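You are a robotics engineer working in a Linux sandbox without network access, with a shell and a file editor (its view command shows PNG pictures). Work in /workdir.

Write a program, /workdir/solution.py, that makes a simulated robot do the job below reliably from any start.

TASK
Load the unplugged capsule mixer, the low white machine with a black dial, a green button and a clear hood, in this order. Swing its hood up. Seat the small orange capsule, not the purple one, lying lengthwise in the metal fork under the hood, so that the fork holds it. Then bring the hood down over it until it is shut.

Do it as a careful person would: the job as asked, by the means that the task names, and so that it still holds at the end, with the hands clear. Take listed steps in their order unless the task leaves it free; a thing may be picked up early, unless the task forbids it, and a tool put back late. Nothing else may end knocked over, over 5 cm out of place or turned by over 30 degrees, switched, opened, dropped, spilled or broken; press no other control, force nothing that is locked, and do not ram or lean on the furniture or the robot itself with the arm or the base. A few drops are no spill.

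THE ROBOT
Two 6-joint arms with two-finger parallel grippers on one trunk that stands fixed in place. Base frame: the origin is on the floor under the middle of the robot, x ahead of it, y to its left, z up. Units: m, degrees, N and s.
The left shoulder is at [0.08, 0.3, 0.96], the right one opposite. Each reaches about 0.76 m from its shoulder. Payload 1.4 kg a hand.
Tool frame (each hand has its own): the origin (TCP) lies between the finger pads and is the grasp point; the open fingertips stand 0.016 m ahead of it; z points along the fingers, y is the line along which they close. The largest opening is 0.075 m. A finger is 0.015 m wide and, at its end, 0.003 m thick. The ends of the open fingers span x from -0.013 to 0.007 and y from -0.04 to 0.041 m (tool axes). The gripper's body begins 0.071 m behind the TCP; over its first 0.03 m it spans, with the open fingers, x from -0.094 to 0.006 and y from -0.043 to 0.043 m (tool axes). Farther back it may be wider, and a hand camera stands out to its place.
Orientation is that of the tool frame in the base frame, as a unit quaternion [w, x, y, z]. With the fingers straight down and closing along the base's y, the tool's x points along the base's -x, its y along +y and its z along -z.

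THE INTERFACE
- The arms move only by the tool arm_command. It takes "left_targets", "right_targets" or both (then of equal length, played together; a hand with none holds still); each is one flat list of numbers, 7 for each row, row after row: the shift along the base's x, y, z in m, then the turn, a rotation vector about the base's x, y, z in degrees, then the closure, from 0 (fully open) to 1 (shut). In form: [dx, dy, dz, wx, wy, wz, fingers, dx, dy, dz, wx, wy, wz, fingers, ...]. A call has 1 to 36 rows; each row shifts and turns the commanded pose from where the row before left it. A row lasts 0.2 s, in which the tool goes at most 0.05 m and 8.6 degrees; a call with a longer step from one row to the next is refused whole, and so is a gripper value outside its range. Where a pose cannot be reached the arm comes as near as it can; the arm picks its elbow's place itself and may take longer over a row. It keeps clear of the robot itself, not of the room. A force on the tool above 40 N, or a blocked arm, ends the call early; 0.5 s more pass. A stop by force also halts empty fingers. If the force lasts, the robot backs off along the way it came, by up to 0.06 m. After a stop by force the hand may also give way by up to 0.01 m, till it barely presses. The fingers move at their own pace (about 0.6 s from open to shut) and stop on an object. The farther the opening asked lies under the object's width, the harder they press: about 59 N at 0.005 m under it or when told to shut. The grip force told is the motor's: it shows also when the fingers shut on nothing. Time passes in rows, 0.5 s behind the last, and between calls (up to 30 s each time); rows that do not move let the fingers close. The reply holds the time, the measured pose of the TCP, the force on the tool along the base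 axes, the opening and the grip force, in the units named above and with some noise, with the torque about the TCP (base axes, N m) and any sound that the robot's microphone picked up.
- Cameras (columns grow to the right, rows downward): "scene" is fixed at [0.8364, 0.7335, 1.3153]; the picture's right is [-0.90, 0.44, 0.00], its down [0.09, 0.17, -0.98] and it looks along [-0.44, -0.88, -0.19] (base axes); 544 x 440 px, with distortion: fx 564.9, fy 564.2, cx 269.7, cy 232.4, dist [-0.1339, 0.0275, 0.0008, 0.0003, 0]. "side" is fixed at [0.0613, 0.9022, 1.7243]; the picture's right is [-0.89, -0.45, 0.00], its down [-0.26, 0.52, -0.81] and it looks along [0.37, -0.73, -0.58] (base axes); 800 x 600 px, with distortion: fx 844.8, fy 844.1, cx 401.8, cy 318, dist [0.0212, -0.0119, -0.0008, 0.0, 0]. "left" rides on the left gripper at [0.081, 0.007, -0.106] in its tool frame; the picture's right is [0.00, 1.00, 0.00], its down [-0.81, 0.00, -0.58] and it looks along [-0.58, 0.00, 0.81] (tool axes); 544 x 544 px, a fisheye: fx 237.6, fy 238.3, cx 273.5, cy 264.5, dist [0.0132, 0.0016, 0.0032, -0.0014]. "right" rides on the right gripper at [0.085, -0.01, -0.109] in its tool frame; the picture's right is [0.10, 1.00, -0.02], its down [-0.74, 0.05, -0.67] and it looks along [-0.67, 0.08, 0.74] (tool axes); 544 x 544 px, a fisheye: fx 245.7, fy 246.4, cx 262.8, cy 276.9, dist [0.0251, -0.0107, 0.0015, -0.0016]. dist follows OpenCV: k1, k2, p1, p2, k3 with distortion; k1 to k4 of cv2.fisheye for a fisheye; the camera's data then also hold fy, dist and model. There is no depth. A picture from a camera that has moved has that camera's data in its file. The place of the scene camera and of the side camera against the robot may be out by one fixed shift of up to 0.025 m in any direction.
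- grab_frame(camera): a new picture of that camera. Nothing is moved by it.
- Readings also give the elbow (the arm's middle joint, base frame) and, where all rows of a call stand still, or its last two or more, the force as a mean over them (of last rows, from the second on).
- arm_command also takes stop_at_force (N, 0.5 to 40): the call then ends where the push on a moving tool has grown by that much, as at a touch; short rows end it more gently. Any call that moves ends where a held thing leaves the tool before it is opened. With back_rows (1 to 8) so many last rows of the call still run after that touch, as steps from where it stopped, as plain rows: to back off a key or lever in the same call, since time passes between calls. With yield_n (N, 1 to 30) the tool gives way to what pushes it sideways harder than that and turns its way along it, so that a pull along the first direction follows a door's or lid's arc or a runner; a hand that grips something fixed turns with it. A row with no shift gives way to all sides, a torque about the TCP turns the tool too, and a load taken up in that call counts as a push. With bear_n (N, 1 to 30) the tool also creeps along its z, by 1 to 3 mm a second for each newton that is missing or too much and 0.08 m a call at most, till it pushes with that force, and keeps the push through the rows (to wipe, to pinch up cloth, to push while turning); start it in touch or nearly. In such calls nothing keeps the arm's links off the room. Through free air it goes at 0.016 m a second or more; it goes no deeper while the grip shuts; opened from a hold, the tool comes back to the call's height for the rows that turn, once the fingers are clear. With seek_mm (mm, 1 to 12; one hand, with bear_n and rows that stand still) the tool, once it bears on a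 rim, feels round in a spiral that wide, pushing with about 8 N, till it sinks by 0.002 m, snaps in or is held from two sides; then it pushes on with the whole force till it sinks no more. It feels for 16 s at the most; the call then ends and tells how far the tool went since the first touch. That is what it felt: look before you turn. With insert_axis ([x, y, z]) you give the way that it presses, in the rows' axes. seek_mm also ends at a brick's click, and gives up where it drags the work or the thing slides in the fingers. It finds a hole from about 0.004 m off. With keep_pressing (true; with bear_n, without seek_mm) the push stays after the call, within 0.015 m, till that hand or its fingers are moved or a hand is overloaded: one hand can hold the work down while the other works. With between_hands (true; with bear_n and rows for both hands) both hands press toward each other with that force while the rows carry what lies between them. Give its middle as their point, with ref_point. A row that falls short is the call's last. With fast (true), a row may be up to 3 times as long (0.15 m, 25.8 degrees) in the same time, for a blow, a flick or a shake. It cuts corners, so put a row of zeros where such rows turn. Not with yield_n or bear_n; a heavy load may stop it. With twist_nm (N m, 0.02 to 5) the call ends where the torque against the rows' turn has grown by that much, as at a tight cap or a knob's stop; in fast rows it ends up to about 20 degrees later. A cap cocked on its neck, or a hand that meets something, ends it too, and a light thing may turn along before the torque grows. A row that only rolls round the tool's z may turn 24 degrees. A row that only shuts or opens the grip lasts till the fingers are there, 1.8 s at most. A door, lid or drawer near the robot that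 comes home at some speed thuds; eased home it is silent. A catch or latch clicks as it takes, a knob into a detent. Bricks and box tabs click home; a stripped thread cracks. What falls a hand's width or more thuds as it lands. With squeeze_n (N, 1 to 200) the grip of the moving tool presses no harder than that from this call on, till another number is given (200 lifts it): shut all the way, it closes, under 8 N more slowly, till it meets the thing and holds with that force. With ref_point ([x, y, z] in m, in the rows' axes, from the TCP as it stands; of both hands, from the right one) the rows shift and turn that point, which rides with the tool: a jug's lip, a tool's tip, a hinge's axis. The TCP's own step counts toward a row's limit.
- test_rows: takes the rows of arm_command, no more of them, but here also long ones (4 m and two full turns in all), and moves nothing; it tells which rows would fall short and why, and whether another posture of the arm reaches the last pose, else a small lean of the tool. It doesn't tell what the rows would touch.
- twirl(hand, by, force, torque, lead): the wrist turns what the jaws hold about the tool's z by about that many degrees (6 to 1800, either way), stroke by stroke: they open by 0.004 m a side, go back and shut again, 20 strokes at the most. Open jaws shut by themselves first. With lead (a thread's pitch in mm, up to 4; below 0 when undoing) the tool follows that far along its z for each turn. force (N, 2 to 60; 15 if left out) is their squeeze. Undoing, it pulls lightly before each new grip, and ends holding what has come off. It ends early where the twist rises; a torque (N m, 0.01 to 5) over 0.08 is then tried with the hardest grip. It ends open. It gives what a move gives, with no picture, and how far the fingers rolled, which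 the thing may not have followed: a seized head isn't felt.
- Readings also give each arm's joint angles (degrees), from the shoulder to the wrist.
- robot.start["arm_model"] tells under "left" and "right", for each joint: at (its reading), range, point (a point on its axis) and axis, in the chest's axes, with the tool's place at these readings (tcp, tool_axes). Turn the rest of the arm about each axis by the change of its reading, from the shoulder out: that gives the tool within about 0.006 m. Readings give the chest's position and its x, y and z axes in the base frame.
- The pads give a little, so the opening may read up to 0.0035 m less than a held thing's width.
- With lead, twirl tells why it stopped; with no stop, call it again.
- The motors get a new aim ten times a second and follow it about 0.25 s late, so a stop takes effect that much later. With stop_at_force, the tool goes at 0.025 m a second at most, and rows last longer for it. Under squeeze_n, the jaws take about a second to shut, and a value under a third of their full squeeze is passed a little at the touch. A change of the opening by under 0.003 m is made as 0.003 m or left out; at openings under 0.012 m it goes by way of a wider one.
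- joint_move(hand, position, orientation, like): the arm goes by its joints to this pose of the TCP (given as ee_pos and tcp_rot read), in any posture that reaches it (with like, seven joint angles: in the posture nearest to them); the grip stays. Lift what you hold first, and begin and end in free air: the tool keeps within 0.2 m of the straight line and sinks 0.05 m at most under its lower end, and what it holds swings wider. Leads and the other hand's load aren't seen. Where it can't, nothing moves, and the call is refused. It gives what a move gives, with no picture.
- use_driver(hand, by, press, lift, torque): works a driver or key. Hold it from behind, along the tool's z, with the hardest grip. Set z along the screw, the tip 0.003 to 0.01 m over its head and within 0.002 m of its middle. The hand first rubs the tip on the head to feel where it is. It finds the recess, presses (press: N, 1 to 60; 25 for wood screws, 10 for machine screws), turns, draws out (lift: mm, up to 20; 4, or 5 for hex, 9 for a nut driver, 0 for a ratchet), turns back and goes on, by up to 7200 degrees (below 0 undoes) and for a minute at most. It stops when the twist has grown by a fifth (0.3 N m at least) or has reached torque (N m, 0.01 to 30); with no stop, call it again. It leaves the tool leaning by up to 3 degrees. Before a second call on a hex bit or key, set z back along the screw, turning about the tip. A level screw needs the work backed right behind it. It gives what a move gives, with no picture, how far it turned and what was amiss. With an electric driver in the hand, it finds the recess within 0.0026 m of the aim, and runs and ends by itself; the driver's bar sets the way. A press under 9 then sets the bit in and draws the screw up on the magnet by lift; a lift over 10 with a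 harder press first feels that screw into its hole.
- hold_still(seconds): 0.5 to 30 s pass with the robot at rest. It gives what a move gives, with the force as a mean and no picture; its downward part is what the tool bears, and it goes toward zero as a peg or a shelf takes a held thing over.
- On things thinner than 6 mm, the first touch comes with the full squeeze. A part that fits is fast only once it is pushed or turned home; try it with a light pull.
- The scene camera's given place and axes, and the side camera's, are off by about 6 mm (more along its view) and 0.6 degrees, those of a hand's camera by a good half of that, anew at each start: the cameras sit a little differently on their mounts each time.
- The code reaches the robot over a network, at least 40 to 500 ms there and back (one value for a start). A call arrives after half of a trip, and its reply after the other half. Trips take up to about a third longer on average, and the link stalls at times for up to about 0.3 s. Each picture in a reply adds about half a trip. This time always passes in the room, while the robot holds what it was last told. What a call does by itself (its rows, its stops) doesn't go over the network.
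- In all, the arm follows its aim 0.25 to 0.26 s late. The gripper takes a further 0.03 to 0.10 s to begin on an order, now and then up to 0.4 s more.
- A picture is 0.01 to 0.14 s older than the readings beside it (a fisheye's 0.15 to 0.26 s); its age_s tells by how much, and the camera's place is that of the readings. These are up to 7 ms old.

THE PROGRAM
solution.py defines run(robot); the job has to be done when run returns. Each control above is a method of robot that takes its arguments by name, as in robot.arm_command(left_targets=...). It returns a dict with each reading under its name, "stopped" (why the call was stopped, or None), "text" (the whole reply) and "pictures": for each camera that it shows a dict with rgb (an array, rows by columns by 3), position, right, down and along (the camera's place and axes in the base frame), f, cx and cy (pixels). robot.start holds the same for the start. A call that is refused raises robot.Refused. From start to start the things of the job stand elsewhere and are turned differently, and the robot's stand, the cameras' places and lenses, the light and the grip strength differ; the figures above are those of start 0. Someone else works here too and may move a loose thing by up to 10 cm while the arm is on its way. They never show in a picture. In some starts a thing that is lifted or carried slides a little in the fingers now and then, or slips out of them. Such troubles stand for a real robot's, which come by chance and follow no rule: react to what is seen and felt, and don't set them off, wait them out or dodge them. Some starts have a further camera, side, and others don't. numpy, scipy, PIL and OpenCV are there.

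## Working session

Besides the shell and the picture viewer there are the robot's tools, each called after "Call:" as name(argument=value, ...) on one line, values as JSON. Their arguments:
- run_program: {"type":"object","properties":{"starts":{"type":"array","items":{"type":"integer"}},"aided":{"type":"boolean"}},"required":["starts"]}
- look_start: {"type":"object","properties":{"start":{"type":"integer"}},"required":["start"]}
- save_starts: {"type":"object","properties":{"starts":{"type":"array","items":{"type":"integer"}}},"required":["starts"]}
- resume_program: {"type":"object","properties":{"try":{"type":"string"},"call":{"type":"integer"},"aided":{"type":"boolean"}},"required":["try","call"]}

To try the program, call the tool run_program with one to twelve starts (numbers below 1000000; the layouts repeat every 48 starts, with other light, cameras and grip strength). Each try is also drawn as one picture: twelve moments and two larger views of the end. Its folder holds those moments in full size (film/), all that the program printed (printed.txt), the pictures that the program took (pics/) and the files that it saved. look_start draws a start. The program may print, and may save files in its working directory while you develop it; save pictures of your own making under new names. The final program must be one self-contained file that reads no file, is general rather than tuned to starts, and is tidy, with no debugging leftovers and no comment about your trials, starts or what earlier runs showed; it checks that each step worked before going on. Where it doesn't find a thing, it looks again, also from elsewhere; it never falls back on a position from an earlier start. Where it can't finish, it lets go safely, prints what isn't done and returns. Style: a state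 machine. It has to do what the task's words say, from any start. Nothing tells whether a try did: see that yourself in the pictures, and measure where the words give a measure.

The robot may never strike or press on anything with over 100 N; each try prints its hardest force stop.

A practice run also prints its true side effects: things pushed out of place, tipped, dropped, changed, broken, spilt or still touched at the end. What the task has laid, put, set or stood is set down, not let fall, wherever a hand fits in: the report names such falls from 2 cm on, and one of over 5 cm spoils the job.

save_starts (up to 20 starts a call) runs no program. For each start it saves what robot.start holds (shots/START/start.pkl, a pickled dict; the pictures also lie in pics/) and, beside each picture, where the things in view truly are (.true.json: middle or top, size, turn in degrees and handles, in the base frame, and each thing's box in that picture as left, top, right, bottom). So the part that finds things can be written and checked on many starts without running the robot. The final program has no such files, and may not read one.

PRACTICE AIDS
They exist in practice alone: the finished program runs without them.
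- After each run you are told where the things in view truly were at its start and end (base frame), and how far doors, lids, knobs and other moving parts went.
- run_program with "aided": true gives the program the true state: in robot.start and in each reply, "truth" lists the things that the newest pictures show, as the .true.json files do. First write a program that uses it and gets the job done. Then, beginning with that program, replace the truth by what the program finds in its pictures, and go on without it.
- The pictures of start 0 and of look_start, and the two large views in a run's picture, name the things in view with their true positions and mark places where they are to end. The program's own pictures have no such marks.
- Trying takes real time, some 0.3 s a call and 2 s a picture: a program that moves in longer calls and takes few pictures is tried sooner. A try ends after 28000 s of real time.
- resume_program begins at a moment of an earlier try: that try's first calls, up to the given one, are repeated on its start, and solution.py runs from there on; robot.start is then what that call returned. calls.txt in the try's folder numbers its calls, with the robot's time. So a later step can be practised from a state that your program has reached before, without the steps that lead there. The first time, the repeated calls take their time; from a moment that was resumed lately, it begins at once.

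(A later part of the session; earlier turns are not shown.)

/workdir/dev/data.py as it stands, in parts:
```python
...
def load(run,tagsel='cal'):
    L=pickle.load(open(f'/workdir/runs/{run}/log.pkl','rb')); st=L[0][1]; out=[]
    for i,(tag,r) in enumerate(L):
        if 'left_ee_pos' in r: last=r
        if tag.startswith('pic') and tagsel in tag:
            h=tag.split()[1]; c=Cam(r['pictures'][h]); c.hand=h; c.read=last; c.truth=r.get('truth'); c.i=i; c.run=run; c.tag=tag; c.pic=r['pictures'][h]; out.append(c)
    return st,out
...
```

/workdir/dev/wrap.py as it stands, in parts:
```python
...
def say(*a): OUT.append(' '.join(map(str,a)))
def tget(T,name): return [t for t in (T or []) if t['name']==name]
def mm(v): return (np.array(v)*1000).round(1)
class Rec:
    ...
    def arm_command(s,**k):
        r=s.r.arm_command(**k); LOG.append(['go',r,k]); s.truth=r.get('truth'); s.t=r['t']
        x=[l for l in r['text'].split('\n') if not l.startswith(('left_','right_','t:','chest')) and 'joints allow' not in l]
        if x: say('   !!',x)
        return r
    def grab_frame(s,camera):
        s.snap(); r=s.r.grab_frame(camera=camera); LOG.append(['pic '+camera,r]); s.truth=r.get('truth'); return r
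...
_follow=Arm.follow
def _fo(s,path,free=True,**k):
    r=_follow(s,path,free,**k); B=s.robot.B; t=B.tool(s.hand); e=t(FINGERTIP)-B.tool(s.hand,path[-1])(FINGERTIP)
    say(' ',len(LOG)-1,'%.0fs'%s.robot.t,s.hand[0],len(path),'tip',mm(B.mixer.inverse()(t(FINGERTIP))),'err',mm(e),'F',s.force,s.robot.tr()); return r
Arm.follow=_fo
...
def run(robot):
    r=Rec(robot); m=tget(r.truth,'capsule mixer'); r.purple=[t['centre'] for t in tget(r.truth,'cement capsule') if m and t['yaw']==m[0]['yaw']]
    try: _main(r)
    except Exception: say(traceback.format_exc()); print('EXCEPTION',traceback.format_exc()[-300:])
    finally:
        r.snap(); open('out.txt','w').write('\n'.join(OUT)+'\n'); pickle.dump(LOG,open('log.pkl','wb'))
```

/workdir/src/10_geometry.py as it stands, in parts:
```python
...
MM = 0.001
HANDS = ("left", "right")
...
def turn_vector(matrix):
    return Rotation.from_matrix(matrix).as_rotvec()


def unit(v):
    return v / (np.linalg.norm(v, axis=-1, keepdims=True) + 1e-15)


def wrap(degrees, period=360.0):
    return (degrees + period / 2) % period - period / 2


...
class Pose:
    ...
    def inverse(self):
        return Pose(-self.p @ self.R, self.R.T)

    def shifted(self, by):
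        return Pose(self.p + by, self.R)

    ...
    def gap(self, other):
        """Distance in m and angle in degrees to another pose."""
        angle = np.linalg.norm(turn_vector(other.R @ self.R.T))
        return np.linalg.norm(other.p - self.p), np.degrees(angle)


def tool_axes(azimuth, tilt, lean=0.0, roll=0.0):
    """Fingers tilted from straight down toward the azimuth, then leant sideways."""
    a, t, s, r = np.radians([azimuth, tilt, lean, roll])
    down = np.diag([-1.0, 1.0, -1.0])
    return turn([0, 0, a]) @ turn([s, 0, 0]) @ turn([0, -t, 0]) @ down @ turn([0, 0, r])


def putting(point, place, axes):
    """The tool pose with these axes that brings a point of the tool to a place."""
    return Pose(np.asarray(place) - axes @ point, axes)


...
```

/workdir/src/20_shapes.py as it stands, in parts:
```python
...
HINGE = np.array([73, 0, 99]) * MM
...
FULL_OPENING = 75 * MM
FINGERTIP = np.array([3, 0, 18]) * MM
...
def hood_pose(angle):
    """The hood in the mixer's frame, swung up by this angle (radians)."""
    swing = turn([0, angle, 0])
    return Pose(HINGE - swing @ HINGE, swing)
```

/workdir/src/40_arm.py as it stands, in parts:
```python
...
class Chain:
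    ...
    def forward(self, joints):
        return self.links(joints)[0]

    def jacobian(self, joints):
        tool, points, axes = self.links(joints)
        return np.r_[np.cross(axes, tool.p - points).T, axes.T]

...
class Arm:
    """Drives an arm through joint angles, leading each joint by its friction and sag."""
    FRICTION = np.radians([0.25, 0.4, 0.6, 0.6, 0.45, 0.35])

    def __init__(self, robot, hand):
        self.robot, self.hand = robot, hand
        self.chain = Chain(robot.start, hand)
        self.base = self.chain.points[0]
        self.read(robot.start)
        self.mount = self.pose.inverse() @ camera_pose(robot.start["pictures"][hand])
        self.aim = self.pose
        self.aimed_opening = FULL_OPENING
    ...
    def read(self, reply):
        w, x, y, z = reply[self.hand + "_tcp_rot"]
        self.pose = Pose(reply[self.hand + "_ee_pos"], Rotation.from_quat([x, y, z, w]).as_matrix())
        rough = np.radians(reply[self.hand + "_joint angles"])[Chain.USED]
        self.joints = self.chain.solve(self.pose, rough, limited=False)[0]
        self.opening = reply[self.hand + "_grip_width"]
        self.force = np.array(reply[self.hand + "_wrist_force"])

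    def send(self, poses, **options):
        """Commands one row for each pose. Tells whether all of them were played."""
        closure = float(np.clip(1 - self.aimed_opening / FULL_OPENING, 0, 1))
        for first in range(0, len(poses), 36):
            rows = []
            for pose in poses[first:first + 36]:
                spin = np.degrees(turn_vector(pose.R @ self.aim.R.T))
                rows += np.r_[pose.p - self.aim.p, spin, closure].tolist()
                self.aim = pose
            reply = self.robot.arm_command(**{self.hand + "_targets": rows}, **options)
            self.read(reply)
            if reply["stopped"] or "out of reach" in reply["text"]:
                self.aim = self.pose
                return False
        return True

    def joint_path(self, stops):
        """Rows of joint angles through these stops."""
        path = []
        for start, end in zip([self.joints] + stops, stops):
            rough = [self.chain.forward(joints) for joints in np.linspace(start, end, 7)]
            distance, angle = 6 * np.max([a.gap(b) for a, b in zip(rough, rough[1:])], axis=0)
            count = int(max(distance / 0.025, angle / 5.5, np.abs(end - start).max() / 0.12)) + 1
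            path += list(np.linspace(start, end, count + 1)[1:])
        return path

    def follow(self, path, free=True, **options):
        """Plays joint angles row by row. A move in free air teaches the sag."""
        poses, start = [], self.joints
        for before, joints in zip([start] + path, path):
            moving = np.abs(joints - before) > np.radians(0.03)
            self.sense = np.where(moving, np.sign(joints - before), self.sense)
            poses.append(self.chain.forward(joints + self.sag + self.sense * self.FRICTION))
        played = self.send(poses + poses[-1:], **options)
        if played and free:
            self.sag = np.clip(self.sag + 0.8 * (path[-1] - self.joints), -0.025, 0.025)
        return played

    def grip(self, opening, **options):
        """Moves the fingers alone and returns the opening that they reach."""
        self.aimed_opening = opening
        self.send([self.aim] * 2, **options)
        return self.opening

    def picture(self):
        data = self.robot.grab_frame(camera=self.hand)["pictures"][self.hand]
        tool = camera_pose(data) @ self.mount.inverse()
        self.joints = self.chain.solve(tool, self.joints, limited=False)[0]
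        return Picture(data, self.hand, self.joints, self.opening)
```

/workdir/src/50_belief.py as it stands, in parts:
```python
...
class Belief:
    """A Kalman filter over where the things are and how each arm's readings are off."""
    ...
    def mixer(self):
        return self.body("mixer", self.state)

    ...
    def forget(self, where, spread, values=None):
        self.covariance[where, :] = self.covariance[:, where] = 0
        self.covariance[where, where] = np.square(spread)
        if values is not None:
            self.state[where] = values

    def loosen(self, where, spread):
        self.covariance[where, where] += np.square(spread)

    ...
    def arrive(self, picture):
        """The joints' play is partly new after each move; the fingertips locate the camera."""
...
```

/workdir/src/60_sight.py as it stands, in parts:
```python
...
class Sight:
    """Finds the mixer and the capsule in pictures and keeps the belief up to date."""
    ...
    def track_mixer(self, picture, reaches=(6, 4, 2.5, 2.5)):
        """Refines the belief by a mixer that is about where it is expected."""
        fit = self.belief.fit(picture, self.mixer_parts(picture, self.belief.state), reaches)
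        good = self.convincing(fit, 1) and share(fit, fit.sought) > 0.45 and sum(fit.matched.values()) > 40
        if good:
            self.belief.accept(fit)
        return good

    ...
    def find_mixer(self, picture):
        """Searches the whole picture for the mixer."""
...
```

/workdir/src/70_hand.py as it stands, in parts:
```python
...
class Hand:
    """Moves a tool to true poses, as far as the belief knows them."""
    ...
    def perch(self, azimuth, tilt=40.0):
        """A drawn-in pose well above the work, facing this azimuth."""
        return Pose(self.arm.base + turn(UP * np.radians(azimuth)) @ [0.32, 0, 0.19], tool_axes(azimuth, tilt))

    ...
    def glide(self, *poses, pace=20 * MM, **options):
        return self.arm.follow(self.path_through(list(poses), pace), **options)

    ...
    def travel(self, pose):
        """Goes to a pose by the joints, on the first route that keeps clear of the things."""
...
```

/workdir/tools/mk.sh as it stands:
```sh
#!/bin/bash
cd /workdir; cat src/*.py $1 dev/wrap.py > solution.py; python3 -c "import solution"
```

```bash
cd /workdir && head -48 runs/007_start5/out.txt | tail -46 | cut -c1-150; head -46 runs/007_start0/out.txt | tail -44 | cut -c1-150
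```

```text
move 6.8 c-q [-0.2   0.32  0.09 -0.62  0.25 -0.07] q [ 0.2  -0.32 -0.09  0.62 -0.25  0.07] [-2.6 -2.5  1.6]
hold 7.7 c-q [-0.14  0.37  0.02 -0.44  0.15 -0.08] q [ 0.14 -0.37 -0.02  0.44 -0.15  0.08] [-2.3 -1.7  2. ]
hold 8.6 c-q [-0.14  0.37  0.02 -0.44  0.15 -0.08] q [ 0.14 -0.37 -0.02  0.44 -0.15  0.08] [-2.3 -1.7  2. ]
hold 9.5 c-q [-0.14  0.37  0.02 -0.44  0.15 -0.08] q [ 0.14 -0.37 -0.02  0.44 -0.15  0.08] [-2.3 -1.7  2. ]
hold 10.4 c-q [-0.14  0.37  0.02 -0.44  0.15 -0.08] q [ 0.14 -0.37 -0.02  0.44 -0.15  0.08] [-2.3 -1.7  2. ]
hold 11.3 c-q [-0.14  0.37  0.02 -0.44  0.15 -0.08] q [ 0.14 -0.37 -0.02  0.44 -0.15  0.08] [-2.3 -1.7  2. ]
hold 12.1 c-q [-0.14  0.37  0.02 -0.44  0.15 -0.08] q [ 0.14 -0.37 -0.02  0.44 -0.15  0.08] [-2.3 -1.7  2. ]
step 13.4 c-q [0.1  0.6  0.43 0.22 0.06 0.33] q [1.9  1.4  1.57 1.78 1.94 1.67] [0.7 0.9 8.5]
hold 14.3 c-q [0.1  0.66 0.25 0.24 0.1  0.42] q [1.9  1.34 1.75 1.76 1.9  1.58] [0.2 0.8 7.8]
hold 15.2 c-q [0.1  0.66 0.25 0.24 0.1  0.42] q [1.9  1.34 1.75 1.76 1.9  1.58] [0.2 0.8 7.8]
hold 16.1 c-q [0.1  0.66 0.25 0.24 0.1  0.42] q [1.9  1.34 1.75 1.76 1.9  1.58] [0.2 0.8 7.8]
hold 17.0 c-q [0.1  0.66 0.25 0.24 0.1  0.42] q [1.9  1.34 1.75 1.76 1.9  1.58] [0.2 0.8 7.8]
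hold5 23.5 c-q [0.1  0.66 0.25 0.24 0.1  0.42] q [1.9  1.34 1.75 1.76 1.9  1.58] [0.2 0.8 7.8]
step 24.8 c-q [-0.33 -0.76 -0.26 -0.53 -0.28 -0.47] q [-1.67 -1.24 -1.74 -1.47 -1.72 -1.53] [  0.4  -2.4 -10. ]
hold 25.7 c-q [-0.33 -0.77 -0.23 -0.56 -0.28 -0.47] q [-1.67 -1.23 -1.77 -1.44 -1.72 -1.53] [ 0.4 -2.4 -9.9]
hold 26.6 c-q [-0.33 -0.77 -0.23 -0.56 -0.28 -0.47] q [-1.67 -1.23 -1.77 -1.44 -1.72 -1.53] [ 0.4 -2.4 -9.9]
hold 27.5 c-q [-0.33 -0.77 -0.23 -0.56 -0.28 -0.47] q [-1.67 -1.23 -1.77 -1.44 -1.72 -1.53] [ 0.4 -2.4 -9.9]
hold 28.4 c-q [-0.33 -0.77 -0.23 -0.56 -0.28 -0.47] q [-1.67 -1.23 -1.77 -1.44 -1.72 -1.53] [ 0.4 -2.4 -9.9]
hold5 35.1 c-q [-0.33 -0.77 -0.23 -0.56 -0.28 -0.47] q [-1.67 -1.23 -1.77 -1.44 -1.72 -1.53] [ 0.4 -2.4 -9.9]
up 36.0 c-q [-0.26 -0.39 -0.21  0.01 -0.29 -0.3 ] q [-1.54 -1.41 -1.59 -1.81 -1.51 -1.5 ] [ 0.9 -1.7 -4.8]
up 36.9 c-q [ 0.03 -0.3   0.15 -0.21  0.03 -0.19] q [-1.63 -1.3  -1.75 -1.39 -1.63 -1.41] [ 0.5  0.1 -2.1]
up 37.9 c-q [-0.05 -0.   -0.33  0.43  0.05 -0.05] q [-1.35 -1.4  -1.07 -1.83 -1.45 -1.35] [ 0.8 -0.6 -1.1]
up 38.8 c-q [ 0.18  0.14 -0.18  0.12  0.26  0.18] q [-1.38 -1.34 -1.02 -1.32 -1.46 -1.38] [-0.3  0.9  0.2]
up 39.6 c-q [ 0.25  0.25 -0.01  0.02  0.4   0.42] q [-1.25 -1.25 -0.99 -1.02 -1.4  -1.42] [-0.7  1.4  2.2]
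up 40.5 c-q [0.17 0.51 0.04 0.22 0.06 0.37] q [-0.97 -1.31 -0.84 -1.02 -0.86 -1.17] [-0.7  1.6  5.3]
up 41.4 c-q [0.39 0.61 0.05 0.3  0.32 0.43] q [-0.99 -1.21 -0.65 -0.9  -0.92 -1.03] [-0.7  2.8  6.4]
up 42.3 c-q [ 0.34  0.61 -0.17  0.46  0.15  0.19] q [-0.74 -1.01 -0.23 -0.86 -0.55 -0.59] [-0.5  2.7  5.3]
up 43.2 c-q [ 0.21  0.6  -0.06  0.24  0.08  0.46] q [-0.41 -0.8  -0.14 -0.44 -0.28 -0.66] [-0.9  2.   5.3]
up 44.1 c-q [0.42 0.64 0.19 0.14 0.49 0.56] q [-0.42 -0.64 -0.19 -0.14 -0.49 -0.56] [-0.8  2.7  7.1]
up 45.0 c-q [ 0.28  0.86 -0.32  0.53  0.16  0.3 ] q [-0.08 -0.66  0.52 -0.33  0.04 -0.1 ] [-1.   2.2  6.4]
up 45.9 c-q [0.29 0.7  0.18 0.27 0.21 0.38] q [ 0.11 -0.3   0.22  0.13  0.19  0.02] [-0.4  2.2  7.9]
dn 46.8 c-q [ 0.11  0.6  -0.21  0.16  0.02  0.19] q [ 0.09 -0.4   0.41  0.04  0.18  0.01] [-1.3  1.   4. ]
dn 47.6 c-q [ 0.07  0.27 -0.25 -0.07 -0.1  -0.01] q [-0.07 -0.27  0.25  0.07  0.1   0.01] [-1.4  0.9  0.3]
dn 48.5 c-q [ 0.02  0.07 -0.28  0.06  0.08 -0.11] q [-0.22 -0.27  0.08 -0.26 -0.28 -0.09] [-0.5 -0.1 -1.2]
dn 49.4 c-q [-0.1  -0.09 -0.42 -0.08 -0.16 -0.21] q [-0.3  -0.31  0.02 -0.32 -0.24 -0.19] [-0.8 -0.5 -3.9]
dn 50.3 c-q [-0.24 -0.29 -0.1  -0.33 -0.31 -0.13] q [-0.36 -0.31 -0.5  -0.27 -0.29 -0.47] [-0.5 -1.3 -4.1]
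dn 51.2 c-q [-0.24 -0.53 -0.15 -0.34 -0.4  -0.31] q [-0.56 -0.27 -0.65 -0.46 -0.4  -0.49] [ 0.1 -1.2 -6.5]
dn 52.1 c-q [-0.16 -0.65  0.02 -0.48  0.09 -0.2 ] q [-0.84 -0.35 -1.02 -0.52 -1.09 -0.8 ] [ 0.3 -1.8 -6.7]
dn 53.0 c-q [-0.29 -0.64 -0.17 -0.18 -0.2  -0.42] q [-0.91 -0.56 -1.03 -1.02 -1.   -0.78] [ 1.  -2.3 -7.2]
dn 53.9 c-q [-0.43 -0.71 -0.04 -0.18 -0.34 -0.6 ] q [-0.97 -0.69 -1.36 -1.22 -1.06 -0.8 ] [ 1.5 -3.2 -6.8]
dn 54.8 c-q [-0.21 -0.81 -0.1   0.05 -0.03 -0.27] q [-1.39 -0.79 -1.5  -1.65 -1.57 -1.33] [ 2.4 -1.9 -7.5]
dn 55.7 c-q [-0.36 -0.81 -0.38 -0.18 -0.28 -0.39] q [-1.44 -0.99 -1.42 -1.62 -1.52 -1.41] [  1.3  -2.6 -10.1]
dn 56.5 c-q [-0.48 -0.78 -0.33 -0.18 -0.5  -0.51] q [-1.52 -1.22 -1.67 -1.82 -1.5  -1.49] [ 1.4 -3.1 -9.6]
Traceback (most recent call last):
  File "solution.py", line 873, in run
    try: _main(r)
move 7.7 c-q [-0.2   0.5  -0.18 -0.72 -0.05 -0.17] q [ 0.2  -0.5   0.18  0.72  0.05  0.17] [-3.9 -1.7  0.8]
hold 8.9 c-q [-0.2   0.5  -0.18 -0.72 -0.05 -0.17] q [ 0.2  -0.5   0.18  0.72  0.05  0.17] [-3.9 -1.7  0.8]
hold 10.2 c-q [-0.2   0.5  -0.18 -0.72 -0.05 -0.17] q [ 0.2  -0.5   0.18  0.72  0.05  0.17] [-3.9 -1.7  0.8]
hold 11.4 c-q [-0.2   0.5  -0.18 -0.72 -0.05 -0.17] q [ 0.2  -0.5   0.18  0.72  0.05  0.17] [-3.9 -1.7  0.8]
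hold 12.6 c-q [-0.2   0.5  -0.18 -0.72 -0.05 -0.17] q [ 0.2  -0.5   0.18  0.72  0.05  0.17] [-3.9 -1.7  0.8]
hold 13.7 c-q [-0.2   0.5  -0.18 -0.72 -0.05 -0.17] q [ 0.2  -0.5   0.18  0.72  0.05  0.17] [-3.9 -1.7  0.8]
hold 15.0 c-q [-0.2   0.5  -0.18 -0.72 -0.05 -0.17] q [ 0.2  -0.5   0.18  0.72  0.05  0.17] [-3.9 -1.7  0.8]
step 16.6 c-q [0.03 0.68 0.14 0.33 0.05 0.38] q [1.97 1.32 1.86 1.67 1.95 1.62] [0.2 0.3 7.4]
hold 17.8 c-q [0.08 0.64 0.19 0.28 0.25 0.47] q [1.92 1.36 1.81 1.72 1.75 1.53] [0.2 0.3 7.3]
hold 19.1 c-q [0.08 0.64 0.19 0.28 0.25 0.47] q [1.92 1.36 1.81 1.72 1.75 1.53] [0.2 0.3 7.3]
hold 20.4 c-q [0.08 0.65 0.16 0.3  0.25 0.47] q [1.92 1.35 1.84 1.7  1.75 1.53] [0.2 0.3 7.2]
hold 21.7 c-q [0.08 0.65 0.16 0.3  0.25 0.47] q [1.92 1.35 1.84 1.7  1.75 1.53] [0.2 0.3 7.2]
hold5 29.0 c-q [0.08 0.65 0.16 0.3  0.25 0.47] q [1.92 1.35 1.84 1.7  1.75 1.53] [0.2 0.3 7.2]
step 30.7 c-q [-0.14 -1.02  0.3  -0.42 -0.21 -0.07] q [-1.86 -0.98 -2.3  -1.58 -1.79 -1.93] [ 2.3 -0.6 -7.8]
hold 32.0 c-q [-0.16 -1.01  0.26 -0.39 -0.38 -0.12] q [-1.84 -0.99 -2.26 -1.61 -1.62 -1.88] [ 2.3 -0.3 -7.9]
hold 33.2 c-q [-0.16 -1.01  0.26 -0.39 -0.38 -0.12] q [-1.84 -0.99 -2.26 -1.61 -1.62 -1.88] [ 2.3 -0.3 -7.9]
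hold 34.4 c-q [-0.16 -1.01  0.26 -0.39 -0.38 -0.12] q [-1.84 -0.99 -2.26 -1.61 -1.62 -1.88] [ 2.3 -0.3 -7.9]
hold 35.7 c-q [-0.16 -1.01  0.26 -0.39 -0.38 -0.12] q [-1.84 -0.99 -2.26 -1.61 -1.62 -1.88] [ 2.3 -0.3 -7.9]
hold5 42.9 c-q [-0.16 -1.01  0.26 -0.39 -0.38 -0.12] q [-1.84 -0.99 -2.26 -1.61 -1.62 -1.88] [ 2.3 -0.3 -7.9]
up 44.2 c-q [ 0.04 -0.73  0.3  -0.17  0.02 -0.03] q [-1.84 -1.07 -2.1  -1.63 -1.82 -1.77] [ 2.1  0.3 -4.5]
up 45.5 c-q [ 0.04 -0.5   0.46  0.04  0.11  0.16] q [-1.64 -1.1  -2.06 -1.64 -1.71 -1.76] [ 2.3  0.3 -0.8]
up 46.7 c-q [ 0.26 -0.25  0.37 -0.04  0.47  0.43] q [-1.66 -1.15 -1.77 -1.36 -1.87 -1.83] [1.1 1.3 0.5]
up 47.9 c-q [ 0.29 -0.12  0.56 -0.11  0.25  0.29] q [-1.49 -1.08 -1.76 -1.09 -1.45 -1.49] [0.9 2.  2.7]
up 49.1 c-q [ 0.26  0.08 -0.2   0.29  0.41  0.43] q [-1.26 -1.08 -0.8  -1.29 -1.41 -1.43] [0.3 1.5 0.1]
up 50.3 c-q [ 0.15  0.29 -0.07  0.14  0.24  0.26] q [-0.95 -1.09 -0.73 -0.94 -1.04 -1.06] [-0.5  0.8  2.4]
up 51.5 c-q [0.2  0.46 0.   0.15 0.16 0.33] q [-0.8  -1.06 -0.6  -0.75 -0.76 -0.93] [-0.8  1.5  4.3]
up 52.9 c-q [ 0.22  0.67 -0.06  0.28  0.26  0.52] q [-0.62 -1.07 -0.34 -0.68 -0.66 -0.92] [-1.   1.6  6.1]
up 54.2 c-q [ 0.22  0.66 -0.21  0.18  0.19  0.15] q [-0.42 -0.86  0.01 -0.38 -0.39 -0.35] [-1.5  1.5  4.5]
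up 55.6 c-q [ 0.21  0.75 -0.03  0.11  0.27  0.33] q [-0.21 -0.75  0.03 -0.11 -0.27 -0.33] [-1.6  1.3  6.3]
up 56.8 c-q [ 0.26  0.79 -0.15  0.28  0.2   0.39] q [-0.06 -0.59  0.35 -0.08  0.   -0.19] [-1.3  2.   6.3]
up 58.0 c-q [ 0.2   0.95 -0.48  0.43  0.19  0.43] q [ 0.2  -0.55  0.88 -0.03  0.21 -0.03] [-1.8  1.5  5.7]
dn 59.3 c-q [ 0.06  0.39 -0.02 -0.33  0.04  0.27] q [ 0.14 -0.19  0.22  0.53  0.16 -0.07] [-2.   0.6  2.2]
dn 60.5 c-q [ 0.    0.22 -0.1  -0.42 -0.05  0.16] q [-0.   -0.22  0.1   0.42  0.05 -0.16] [-2.1  0.3 -0.1]
dn 61.7 c-q [-0.18  0.04 -0.19  0.17 -0.39 -0.09] q [-0.02 -0.24 -0.01 -0.37  0.19 -0.11] [ 0.1 -0.5 -0.6]
dn 62.9 c-q [-0.23 -0.2   0.02 -0.56 -0.37 -0.25] q [-0.17 -0.2  -0.42  0.16 -0.03 -0.15] [-1.2 -1.1 -3.1]
dn 64.2 c-q [-0.14 -0.39 -0.13 -0.3  -0.13 -0.12] q [-0.46 -0.21 -0.47 -0.3  -0.47 -0.48] [-0.2 -1.  -5.1]
dn 65.4 c-q [-0.16 -0.51 -0.31 -0.25 -0.29 -0.42] q [-0.64 -0.29 -0.49 -0.55 -0.51 -0.38] [ 0.  -0.9 -7.2]
dn 66.7 c-q [-0.15 -0.62 -0.23 -0.05 -0.21 -0.3 ] q [-0.85 -0.38 -0.77 -0.95 -0.79 -0.7 ] [ 1.1 -0.9 -7. ]
dn 68.1 c-q [-0.12 -0.87 -0.02 -0.46 -0.16 -0.01] q [-1.08 -0.33 -1.18 -0.74 -1.04 -1.19] [ 1.  -0.6 -8.9]
dn 69.2 c-q [-0.14 -0.94 -0.06 -0.44 -0.21 -0.11] q [-1.26 -0.46 -1.34 -0.96 -1.19 -1.29] [ 1.2 -0.7 -9.7]
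dn 70.6 c-q [-0.26 -0.81 -0.12 -0.44 -0.54 -0.43] q [-1.34 -0.79 -1.48 -1.16 -1.06 -1.17] [ 0.9 -1.  -9.1]
dn 71.8 c-q [-0.21 -0.74 -0.47 -0.26 -0.26 -0.25] q [-1.59 -1.06 -1.33 -1.54 -1.54 -1.55] [  0.7  -1.3 -10.4]
dn 73.0 c-q [-0.15 -0.72  0.02 -0.36 -0.02 -0.19] q [-1.85 -1.28 -2.02 -1.64 -1.98 -1.81] [ 1.2 -1.4 -7. ]
Traceback (most recent call last):
```

```bash
cd /workdir && python3 - <<'EOF'
s=open('src/40_arm.py').read()
s=s.replace('''    """Drives an arm through joint angles, leading each joint by its friction and sag."""
    FRICTION = np.radians([0.25, 0.4, 0.6, 0.6, 0.45, 0.35])
''','''    """Drives an arm through joint angles, leading each soft joint by its friction, sag and load."""
    FRICTION = np.radians([0.22, 0.62, 0.15, 0.33, 0.22, 0.3])
    STIFFNESS = np.array([80, 80, 80, 10, 10, 10])
''')
a=s.index('    def send('); b=s.index('    def joint_path')
s=s[:a]+'''    def send(self, poses, **options):
        """Commands the poses in turn, a row or more for each. Tells whether all rows were played."""
        closure = float(np.clip(1 - self.aimed_opening / FULL_OPENING, 0, 1))
        rows = []
        for pose in poses:
            distance, angle = self.aim.gap(pose)
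            count = int(max(distance / 0.045, angle / 8)) + 1
            spin = np.degrees(turn_vector(pose.R @ self.aim.R.T))
            rows += [np.r_[(pose.p - self.aim.p) / count, spin / count, closure]] * count
            self.aim = pose
        for first in range(0, len(rows), 36):
            targets = np.ravel(rows[first:first + 36]).tolist()
            reply = self.robot.arm_command(**{self.hand + "_targets": targets}, **options)
            self.read(reply)
            if reply["stopped"] or "out of reach" in reply["text"]:
                self.aim = self.pose
                return False
        return True

'''+s[b:]
a=s.index('    def follow('); b=s.index('    def grip(')
s=s[:a]+'''    def follow(self, path, push=None, **options):
        """Plays joint angles row by row, the tool pushing with this force (N, base axes).
        A move without a push goes through free air and teaches the sag."""
        poses = []
        for before, joints in zip([self.joints] + path, path):
            moving = np.abs(joints - before) > np.radians(0.03)
            self.sense = np.where(moving, np.sign(joints - before), self.sense)
            give = 0 if push is None else push @ self.chain.jacobian(joints)[:3] / self.STIFFNESS
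            poses.append(self.chain.forward(joints + self.sag + self.sense * self.FRICTION + give))
        played = self.send(poses + poses[-1:], **options)
        missing = path[-1] - self.joints
        if played and push is None and np.abs(missing).max() < np.radians(1.3):
            self.sag = np.clip(self.sag + 0.4 * missing, -0.015, 0.015)
        return played

'''+s[b:]
open('src/40_arm.py','w').write(s)
s=open('dev/wrap.py').read()
s=s.replace("def _fo(s,path,free=True,**k):\n    r=_follow(s,path,free,**k)","def _fo(s,path,push=None,**k):\n    r=_follow(s,path,push,**k)").replace("'F',s.force,","'F',s.force,'' if push is None else 'push %s'%np.round(push,1),")
open('dev/wrap.py','w').write(s)
EOF
cat > dev/e5.py <<'EOF'
def run(robot):
    arms={h:Arm(robot,h) for h in HANDS}; B=Belief(arms); S=Sight(B); H={h:Hand(arms[h],B) for h in HANDS}; B.forget(B.HOOD_ANGLE,.002)
    def look(h,cap=False):
        p=h.arm.picture(); B.arrive(p); S.knows_mixer and S.track_mixer(p) or S.find_mixer(p)
        say('   mixer',[(t['centre'],t['yaw']) for t in tget(robot.truth,'capsule mixer')])
    L,R=H['left'],H['right']
    for h,az in((L,-15),):
        h.glide(h.pose.shifted([-.02,0,.08])); h.travel(h.perch(az)); p=h.arm.picture(); B.arrive(p); S.find_mixer(p)
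    PINCH=np.array([-2,0,8])*MM; TAB=np.array([-76,0,140])*MM
    def at(x,y,z,tilt,ang=0): return B.mixer@putting(FINGERTIP,np.array([x,y,z])*MM,tool_axes(0,tilt))
    def on(a,back=0): return B.mixer@putting(PINCH+[0,0,back],hood_pose(np.radians(a))(TAB),tool_axes(0,62+a*.28))
    def felt():
        v=B.mixer.inverse()(L.pose(PINCH))-HINGE; w=TAB-HINGE
        say('      radial',mm(np.hypot(v[0],v[2])-np.hypot(w[0],w[2])))
        return np.degrees(np.arctan2(v[2],-v[0])-np.arctan2(w[2],-w[0]))
    L.travel(at(-150,0,180,60)); look(L)
    L.travel(on(0,.03)); look(L)
    L.glide(on(0),pace=.006); look(L)
    L.arm.grip(0,squeeze_n=20); look(L)
    push=2; a=felt()
    for k in range(22):
        if a>83: break
        step=min(10,85-a); b=a+step
        v=hood_pose(np.radians((a+b)/2))(TAB)-HINGE; t=B.mixer.R@unit(np.cross([0,1,0],v))
        L.glide(on(b),pace=.007,push=push*t); n=felt(); say('      felt %.1f'%n); push=np.clip(push+.3*(b-n),0,20); a=n
        if k==3 or k==6:
            B.forget(B.HOOD_ANGLE,.05,np.radians(a)); B.loosen(B.MIXER,[.002,.002,0,.01]); look(L)
    L.glide(on(a),push=np.zeros(3)); L.arm.grip(.075)
    B.forget(B.HOOD_ANGLE,.05,np.radians(a)); B.loosen(B.MIXER,[.002,.002,0,.01]); look(L)
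    L.glide(on(a,.04),pace=.01); look(L)
    L.glide(on(a,.12),pace=.01); look(L)
    L.arm.grip(.033)
    L.glide(at(-130,0,220,60)); look(L)
    L.glide(at(-60,0,200,50)); look(L)
    L.glide(at(-30,0,160,50)); look(L)
    L.glide(at(-5,0,145,50),pace=.008); look(L)
    L.glide(at(0,0,128,50),pace=.005); look(L); robot.grab_frame(camera='scene')
    L.glide(at(-60,0,200,50))
    L.glide(B.mixer@putting(FINGERTIP,np.array([-40,60,190])*MM,tool_axes(-35,50))); look(L)
    L.glide(B.mixer@putting(FINGERTIP,np.array([-70,0,170])*MM,tool_axes(-15,38))); look(L)
EOF
tools/mk.sh dev/e5.py
```

```text
(no output)
```

Call:
run_program(starts=[5,0], aided=true)

```text
start 5: the program ran to its end; ended at 63 s after 47 calls; force stops 0; side effects: none; picture: runs/008_start5/film.png
truly, at the start (base frame, m): mixer hood middle [0.634, 0.144, 0.983], turned to -0.0 degrees (shut 0.0, open 100.0); cement capsule middle [0.576, -0.108, 0.857], turned 145.0 degrees; mixer fork inside top [0.634, 0.144, 0.957], turned -85.0 degrees; mixer time dial middle [0.518, 0.187, 0.896], turned to 0.0 degrees (shut 0.0, open 140.0); mixer start button middle [0.535, 0.076, 0.896], slid to -0.0 (shut 0.0, open 0.003); capsule mixer middle [0.633, 0.144, 0.9], turned -85.0 degrees; mixer fork middle [0.637, 0.145, 0.958], slid to 0.0 (shut -0.005, open 0.005); root canal top drawer middle [0.659, 0.327, 0.716], slid to 0.0 (shut 0.0, open 0.36); cement capsule middle [0.693, -0.215, 0.857], turned -85.0 degrees; composite syringe middle [0.69, 0.432, 0.858], turned -85.0 degrees; brace top drawer middle [0.706, -0.236, 0.716], slid to -0.0 (shut 0.0, open 0.36); dappen dish middle [0.778, -0.265, 0.864], turned -85.0 degrees; root canal third drawer middle [0.659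, 0.327, 0.578], slid to 0.0 (shut 0.0, open 0.36); control vial middle [0.804, 0.389, 0.878], turned -85.0 degrees; capsule mixer cord middle [0.806, 0.181, 0.873]; brace third drawer middle [0.706, -0.236, 0.578], slid to 0.0 (shut 0.0, open 0.36)
truly, at the end (base frame, m): mixer hood middle [0.727, 0.145, 1.024], turned to 85.0 degrees (shut 0.0, open 100.0); cement capsule middle [0.576, -0.108, 0.857], turned 145.0 degrees; mixer fork inside top [0.627, 0.141, 0.957], turned -88.0 degrees; mixer fork middle [0.63, 0.141, 0.958], slid to -0.0 (shut -0.005, open 0.005); mixer time dial middle [0.513, 0.189, 0.896], turned to 0.0 degrees (shut 0.0, open 140.0); mixer start button middle [0.525, 0.078, 0.896], slid to -0.0 (shut 0.0, open 0.003); capsule mixer middle [0.626, 0.141, 0.9], turned -88.0 degrees; capsule mixer cord middle [0.803, 0.176, 0.873]; cement capsule middle [0.693, -0.215, 0.857], turned -85.0 degrees; brace top drawer middle [0.706, -0.236, 0.716], slid to -0.0 (shut 0.0, open 0.36); composite syringe middle [0.69, 0.432, 0.858], turned -85.0 degrees; root canal top drawer middle [0.659, 0.327, 0.716], slid to 0.0 (shut 0.0, open 0.36); control vial middle [0.804, 0.389, 0.878], turned -85.0 degrees; dappen dish middle [0.778, -0.265, 0.864], turned -85.0 degrees; composite test block middle [0.853, -0.078, 0.858], turned -80.0 degrees; capsule mixer plug middle [0.954, 0.151, 0.872], turned -85.0 degrees
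truly, parts that move: mixer hood turns from 0 (shut) to 100 (open) degrees: -0 at the start, -0 to 85.1 on the way, 85 at the end; mixer time dial turns from 0 (shut) to 140 (open) degrees: 0 at the start, 0 to 0 on the way, 0 at the end; mixer start button slides from 0 (shut) to 3 (open) mm: -0 at the start, -0 to -0 on the way, -0 at the end; mixer fork slides from -5 (shut) to 5 (open) mm: 0 at the start, 0 to 0 on the way, -0 at the end; root canal top drawer slides from 0 (shut) to 360 (open) mm: 0 at the start, 0 to 0 on the way, 0 at the end; brace top drawer slides from 0 (shut) to 360 (open) mm: -0 at the start, -0 to -0 on the way, -0 at the end; root canal third drawer slides from 0 (shut) to 360 (open) mm: 0 at the start, 0 to 0 on the way, 0 at the end; brace third drawer slides from 0 (shut) to 360 (open) mm: 0 at the start, 0 to 0 on the way, 0 at the end

start 0: the program ran to its end; ended at 84 s after 47 calls; force stops 0; side effects: none; picture: runs/008_start0/film.png
truly, at the start (base frame, m): mixer hood middle [0.641, 0.138, 0.996], turned to -0.0 degrees (shut 0.0, open 100.0); cement capsule middle [0.576, -0.273, 0.87], turned 85.0 degrees; mixer fork inside top [0.641, 0.138, 0.97], turned -87.0 degrees; mixer time dial middle [0.526, 0.184, 0.909], turned to 0.0 degrees (shut 0.0, open 140.0); mixer start button middle [0.54, 0.072, 0.909], slid to -0.0 (shut 0.0, open 0.003); capsule mixer middle [0.64, 0.138, 0.913], turned -87.0 degrees; cement capsule middle [0.698, -0.326, 0.87], turned -87.0 degrees; mixer fork middle [0.644, 0.139, 0.971], slid to 0.0 (shut -0.005, open 0.005); root canal top drawer middle [0.67, 0.32, 0.729], slid to 0.0 (shut 0.0, open 0.36); composite syringe middle [0.704, 0.425, 0.871],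 turned -87.0 degrees; brace top drawer middle [0.703, -0.244, 0.729], slid to -0.0 (shut 0.0, open 0.36); dappen dish middle [0.775, -0.274, 0.877], turned -87.0 degrees; root canal third drawer middle [0.67, 0.32, 0.591], slid to 0.0 (shut 0.0, open 0.36); control vial middle [0.817, 0.379, 0.893], turned -87.0 degrees; brace third drawer middle [0.703, -0.244, 0.591], slid to 0.0 (shut 0.0, open 0.36); capsule mixer cord middle [0.814, 0.171, 0.886]
truly, at the end (base frame, m): mixer hood middle [0.727, 0.136, 1.032], turned to 93.6 degrees (shut 0.0, open 100.0); cement capsule middle [0.576, -0.273, 0.87], turned 85.0 degrees; mixer fork inside top [0.616, 0.138, 0.97], turned -91.0 degrees; mixer fork middle [0.619, 0.138, 0.971], slid to 0.0 (shut -0.005, open 0.005); capsule mixer middle [0.615, 0.138, 0.913], turned -91.0 degrees; mixer time dial middle [0.504, 0.192, 0.909], turned to 0.0 degrees (shut 0.0, open 140.0); mixer start button middle [0.511, 0.08, 0.909], slid to -0.0 (shut 0.0, open 0.003); capsule mixer cord middle [0.802, 0.163, 0.885]; cement capsule middle [0.698, -0.326, 0.87], turned -87.0 degrees; brace top drawer middle [0.703, -0.244, 0.729], slid to -0.0 (shut 0.0, open 0.36); composite syringe middle [0.704, 0.425, 0.871], turned -87.0 degrees; dappen dish middle [0.775, -0.274, 0.877], turned -87.0 degrees; control vial middle [0.817, 0.379, 0.893], turned -87.0 degrees; root canal top drawer middle [0.67, 0.32, 0.729], slid to 0.0 (shut 0.0, open 0.36); composite test block middle [0.854, -0.089, 0.871], turned -82.0 degrees; capsule mixer plug middle [0.959, 0.138, 0.885], turned -84.0 degrees
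truly, parts that move: mixer hood turns from 0 (shut) to 100 (open) degrees: -0 at the start, -0 to 95.4 on the way, 93.6 at the end; mixer time dial turns from 0 (shut) to 140 (open) degrees: 0 at the start, 0 to 0 on the way, 0 at the end; mixer start button slides from 0 (shut) to 3 (open) mm: -0 at the start, -0 to -0 on the way, -0 at the end; mixer fork slides from -5 (shut) to 5 (open) mm: 0 at the start, 0 to 0 on the way, 0 at the end; root canal top drawer slides from 0 (shut) to 360 (open) mm: 0 at the start, 0 to 0 on the way, 0 at the end; brace top drawer slides from 0 (shut) to 360 (open) mm: -0 at the start, -0 to -0 on the way, -0 at the end; root canal third drawer slides from 0 (shut) to 360 (open) mm: 0 at the start, 0 to 0 on the way, 0 at the end; brace third drawer slides from 0 (shut) to 360 (open) mm: 0 at the start, 0 to 0 on the way, 0 at the end
```

```bash
cd /workdir && sed 's/ cap .*//' runs/008_start5/out.txt | cut -c1-170;  sed 's/ cap .*//' runs/008_start0/out.txt | grep -v -e radial -e felt -e '  mixer'| cut -c1-170
```

```text
  1 2s l 5 tip [373.1 300.3 946.5] err [-2.3  0.8 -1. ] F [-1.9 -0.2 -2.3]  hood -0.0
  2 4s l 8 tip [ 378.1  213.8 1095.8] err [-0.1 -1.   2.4] F [4.8 0.9 4. ]  hood -0.0
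    3 find_mixer True [647.2 137.7 849.5] 4.6 hood -0.0
  4 8s l 8 tip [-148.8   -1.9  180.1] err [ 1.4 -1.8  0.1] F [ 0.6 -0.3  3.1]  hood -0.0
    5 track_mixer True [642.  140.6 851.3] 4.6 hood -0.1
   mixer [([0.633, 0.144, 0.9], -85.0)]
  6 10s l 3 tip [-95.5  -0.5 145.7] err [ 0.5 -0.4  0.8] F [-2.9  0.3  1.1]  hood -0.0
    7 track_mixer True [639.8 146.3 849.3] 5.4 hood -0.0
   mixer [([0.633, 0.144, 0.9], -85.0)]
  8 12s l 5 tip [-72.4   1.8 126.4] err [-3.   1.5 -4.5] F [-4.8  2.3  0.1]  hood -0.0
    9 track_mixer True [639.3 146.9 848.8] 5.4 hood 0.0
   mixer [([0.633, 0.144, 0.9], -85.0)]
  10 l grip 0 -> 59.8 15.9 hood 0.0
    11 track_mixer True [639.5 146.9 848.8] 5.4 hood 0.0
   mixer [([0.633, 0.144, 0.9], -85.0)]
      radial -0.3
  12 17s l 4 tip [-70.    1.6 131.3] err [ -9.3   0.8 -23. ] F [-2.7  0.5 -9.7] push [0.7 0.1 1.9] hood 0.1
      radial 0.4
      felt 0.2
  13 18s l 4 tip [-69.3   2.  132.7] err [-10.    1.  -24.2] F [ -3.   -0.8 -10. ] push [1.6 0.2 4.4] hood 0.1
      radial 0.2
      felt 0.7
  14 20s l 4 tip [-69.    1.8 133.9] err [-10.3   0.8 -24.3] F [ -5.3   0.9 -13.3] push [2.7 0.3 7. ] hood 0.1
      radial 0.2
      felt 1.2
  15 22s l 4 tip [-68.2   2.  135.5] err [-10.1   1.1 -23.9] F [ -7.4   2.5 -16.7] push [3.8 0.4 9.7] hood 0.1
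      radial -0.1
      felt 1.8
    16 track_mixer False [639.5 146.9 848.8] 5.4 hood 1.8
    16 find_mixer False [639.5 146.9 848.8] 5.4 hood 1.8
   mixer [([0.632, 0.145, 0.9], -86.0)]
  17 24s l 4 tip [-65.9   2.6 139. ] err [ -8.7   1.8 -21.9] F [ -6.7   2.  -18.9] push [ 5.   0.5 12.2] hood 0.2
      radial -1.1
      felt 3.3
  18 26s l 4 tip [-27.1  -3.1 222.7] err [28.6 -0.4 58.3] F [  7.1  -1.4 -10.6] push [ 6.3  0.6 14.4] hood 35.9
      radial 15.6
      felt 34.9
  19 28s l 5 tip [ 15.2  -2.3 243.1] err [10.7 -1.3 17.4] F [-6.  -1.1 -6.5] push [7.6 0.7 5.3] hood 53.4
      radial 10.5
      felt 50.8
    20 track_mixer True [634.6 146.1 848.3] 2.7 hood 52.9
   mixer [([0.626, 0.141, 0.9], -88.0)]
  21 31s l 4 tip [ 49.4  -1.2 248.2] err [ 4.6 -1.   6. ] F [-7.  -0.6 -3.7] push [7.1 0.3 2.4] hood 63.1
      radial 4.5
      felt 62.8
  22 32s l 4 tip [ 79.8  -1.9 250.3] err [ 2.6 -1.8  3.1] F [-7.1 -0.9 -1.6] push [6.9 0.3 0.8] hood 74.2
      radial 2.8
      felt 73.7
  23 34s l 4 tip [109.8  -2.3 247.3] err [ 3.  -2.2  1.5] F [-7.  -1.3 -1.3] push [ 6.6  0.3 -0.5] hood 85.1
      radial 1.7
      felt 84.6
  24 35s l 1 tip [108.9  -3.2 248.8] err [-0.3 -3.2  3.3] F [ 1.2 -1.5 -1.1] push [0. 0. 0.] hood 85.0
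  25 l grip 75.0 -> 74.7 0.0 hood 85.0
    26 track_mixer True [632.4 144.2 848.9] 2.3 hood 84.8
   mixer [([0.626, 0.141, 0.9], -88.0)]
  27 39s l 5 tip [ 71.4  -0.3 247.2] err [ 1.9 -0.2 -1.3] F [ 6.3 -1.8  1.1]  hood 85.0
    28 track_mixer True [631.4 143.  849. ] 2.3 hood 84.9
   mixer [([0.626, 0.141, 0.9], -88.0)]
  29 42s l 9 tip [-10.6  -1.3 256.6] err [-0.3 -1.4  2.1] F [ 4.1 -1.3  1.1]  hood 85.0
    30 track_mixer True [632.9 142.9 848.9] 2.0 hood 84.5
   mixer [([0.626, 0.141, 0.9], -88.0)]
  31 l grip 33.0 -> 33.2 0.1 hood 85.0
  32 48s l 6 tip [-131.6    0.8  218.1] err [-1.7  0.7 -1.9] F [-1.2  0.5 -3.1]  hood 85.0
    33 track_mixer True [634.2 143.2 848.3] 2.1 hood 84.4
   mixer [([0.626, 0.141, 0.9], -88.0)]
  34 50s l 4 tip [-60.   -0.1 200.7] err [ 0.  -0.1  0.7] F [-1.8 -1.4 -1.1]  hood 85.0
    35 track_mixer True [634.  143.6 847.7] 2.1 hood 84.4
   mixer [([0.626, 0.141, 0.9], -88.0)]
  36 52s l 3 tip [-28.8   0.5 163. ] err [1.2 0.6 3. ] F [ 2.6 -2.1  3. ]  hood 85.0
    37 track_mixer True [634.  143.3 848.2] 2.1 hood 84.2
   mixer [([0.626, 0.141, 0.9], -88.0)]
  38 54s l 4 tip [ -7.5   0.8 142.7] err [-2.5  0.7 -2.3] F [-5.8  2.6 -1.2]  hood 85.0
    39 track_mixer False [634.  143.3 848.2] 2.1 hood 84.2
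    39 find_mixer False [634.  143.3 848.2] 2.1 hood 84.2
   mixer [([0.626, 0.141, 0.9], -88.0)]
  40 56s l 4 tip [ -0.1   0.9 128. ] err [-0.1  0.9 -0. ] F [-1.1 -0.9  2.1]  hood 85.0
    41 track_mixer False [634.  143.3 848.2] 2.1 hood 84.2
    41 find_mixer False [634.  143.3 848.2] 2.1 hood 84.2
   mixer [([0.626, 0.141, 0.9], -88.0)]
  43 59s l 5 tip [-60.8   0.2 195.6] err [-0.8  0.2 -4.4] F [ 1.6  0.3 -2.6]  hood 85.0
  44 61s l 6 tip [-40.   60.4 189.2] err [ 0.   0.4 -0.8] F [-6.  -0.6 -3.8]  hood 85.0
    45 track_mixer True [634.  142.6 848.4] 1.9 hood 84.1
   mixer [([0.626, 0.141, 0.9], -88.0)]
  46 63s l 4 tip [-71.   -1.2 170.1] err [-0.9 -1.2  0.1] F [-6.8  3.  -3.7]  hood 85.0
    47 track_mixer True [633.5 142.4 848.5] 1.9 hood 84.1
   mixer [([0.626, 0.141, 0.9], -88.0)]
  1 2s l 5 tip [372.4 302.7 944.7] err [-1.8 -0.2 -1.3] F [ 1.1  1.1 -1.6]  hood -0.0
  2 5s l 8 tip [ 376.8  214.8 1095.5] err [-1.2  0.1  2.1] F [ 3.6 -1.9  1.6]  hood -0.0
    3 find_mixer True [648.1 138.3 863.7] 3.4 hood 0.0
  4 9s l 7 tip [-149.    -1.4  181. ] err [ 1.  -1.3  1. ] F [-0.9  1.4 -0.4]  hood -0.0
    5 track_mixer True [646.5 137.3 863.4] 3.0 hood -0.0
  6 12s l 3 tip [-98.    1.6 139.6] err [-2.1  1.5 -5.3] F [-3.4  0.7 -0.5]  hood -0.0
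    7 track_mixer True [646.3 140.1 862.3] 3.7 hood 0.1
  8 15s l 5 tip [-70.2   0.6 129.2] err [-0.8  0.5 -1.7] F [-4.2  1.3 -1.6]  hood -0.0
    9 track_mixer True [646.6 139.6 862.7] 3.6 hood 0.1
  10 l grip 0 -> 59.9 18.1 hood 0.0
    11 track_mixer True [646.7 139.8 862.6] 3.6 hood 0.1
  12 21s l 4 tip [-69.2   0.8 134. ] err [ -9.5   0.2 -22.4] F [ -7.1   2.1 -10.9] push [0.7 0.  1.9] hood 0.1
  13 23s l 4 tip [-68.3   1.1 135.4] err [-10.1   0.5 -24. ] F [-11.9   3.9 -12.6] push [1.7 0.1 4.3] hood 0.1
  14 26s l 4 tip [-67.9   1.4 137.4] err [-10.5   0.7 -23.4] F [ -8.4   2.9 -12.9] push [2.8 0.2 6.9] hood 0.1
  15 28s l 4 tip [-67.1   1.9 138.7] err [-10.7   1.2 -23.9] F [ -8.    1.2 -16.2] push [4.  0.3 9.4] hood 0.1
    16 track_mixer False [646.7 139.8 862.6] 3.6 hood 3.1
    16 find_mixer True [648.  141.3 863.6] 3.3 hood 0.4
  17 31s l 5 tip [-63.1   0.8 140.3] err [ -7.3   0.4 -23.6] F [ -5.5   0.3 -18.1] push [ 5.2  0.3 12. ] hood 0.1
  18 33s l 4 tip [-25.6  -3.5 231.4] err [29.  -1.8 65. ] F [  3.8  -1.4 -10.8] push [ 6.5  0.4 14.3] hood 45.3
  19 36s l 6 tip [ 18.6  -3.5 242.4] err [ 9.  -3.  13.8] F [-6.2 -0.6 -6.5] push [7.5 0.4 4.8] hood 62.2
    20 track_mixer False [648.  141.3 863.6] 3.3 hood 51.8
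    20 find_mixer False [648.  141.3 863.6] 3.3 hood 51.8
  21 39s l 5 tip [ 52.2  -5.3 246.5] err [ 4.9 -5.   3.6] F [-7.3 -0.8 -4.4] push [7.1 0.4 2.3] hood 74.4
  22 41s l 4 tip [ 81.2  -7.2 242.5] err [ 2.1 -7.1 -4.7] F [-7.4 -0.3 -2.1] push [6.9 0.4 0.7] hood 85.1
  23 43s l 4 tip [110.5 -11.2 235.9] err [  2.8 -11.1  -9.7] F [ 1.3 -3.7 -0.3] push [ 6.7  0.4 -0.5] hood 95.4
  24 44s l 1 tip [109.2 -12.  237.3] err [ -2.5 -12.2  -7.7] F [-3.6 -0.4 -3.9] push [0. 0. 0.] hood 95.1
  25 l grip 75.0 -> 75.0 0.7 hood 95.1
    26 track_mixer False [648.  141.4 863.6] 3.3 hood 85.7
    26 find_mixer False [648.  141.4 863.6] 3.3 hood 85.7
  27 49s l 5 tip [ 73.4  -1.1 248.6] err [ 1.  -1.   0.8] F [ 5.2 -0.7  1. ]  hood 93.6
    28 track_mixer False [647.9 141.4 863.6] 3.3 hood 85.7
    28 find_mixer False [647.9 141.4 863.6] 3.3 hood 85.7
  29 53s l 9 tip [ -6.4   0.1 256.8] err [0.9 0.1 3.4] F [ 6.6 -1.3  1.4]  hood 93.6
    30 track_mixer False [647.9 141.4 863.6] 3.3 hood 85.7
    30 find_mixer False [647.9 141.4 863.6] 3.3 hood 85.7
  31 l grip 33.0 -> 32.8 0.0 hood 93.6
  32 61s l 7 tip [-130.9    1.2  217.6] err [-1.   1.2 -2.4] F [ 0.7  0.6 -2.2]  hood 93.6
    33 track_mixer False [647.9 141.4 863.6] 3.3 hood 85.7
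    33 find_mixer False [647.9 141.4 863.6] 3.3 hood 85.7
  34 64s l 4 tip [-58.7   1.1 201.7] err [1.3 1.1 1.7] F [-6.3  2.4 -4.1]  hood 93.6
    35 track_mixer False [647.9 141.4 863.6] 3.3 hood 85.7
    35 find_mixer False [647.9 141.4 863.6] 3.3 hood 85.7
  36 67s l 3 tip [-30.   -0.1 163.4] err [ 0.  -0.1  3.4] F [-0.2 -0.6  1.5]  hood 93.6
    37 track_mixer False [647.9 141.4 863.6] 3.3 hood 85.7
    37 find_mixer False [647.9 141.4 863.6] 3.3 hood 85.7
  38 70s l 4 tip [ -5.    0.4 144.4] err [-0.   0.4 -0.6] F [-7.   1.2 -3.6]  hood 93.6
    39 track_mixer False [647.9 141.4 863.6] 3.3 hood 85.7
    39 find_mixer False [647.9 141.4 863.6] 3.3 hood 85.7
  40 73s l 4 tip [  0.2  -0.2 129.7] err [ 0.2 -0.2  1.7] F [-0.8 -0.4  1.1]  hood 93.6
    41 track_mixer False [647.9 141.4 863.6] 3.3 hood 85.7
    41 find_mixer False [647.9 141.4 863.6] 3.3 hood 85.7
  43 77s l 5 tip [-60.5  -1.8 194.9] err [-0.4 -1.8 -5.1] F [ 3.9 -0.2  0.4]  hood 93.6
  44 79s l 6 tip [-40.4  61.1 186.9] err [-0.5  1.1 -3.1] F [-10.2   0.1  -6.2]  hood 93.6
    45 track_mixer False [647.9 141.4 863.6] 3.3 hood 85.7
    45 find_mixer False [647.9 141.4 863.6] 3.3 hood 85.7
  46 82s l 4 tip [-71.7  -2.2 170.4] err [-1.5 -2.2  0.4] F [-8.   3.  -6.2]  hood 93.6
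    47 track_mixer False [647.9 141.4 863.6] 3.3 hood 85.7
    47 find_mixer False [647.9 141.4 863.6] 3.3 hood 85.7
```

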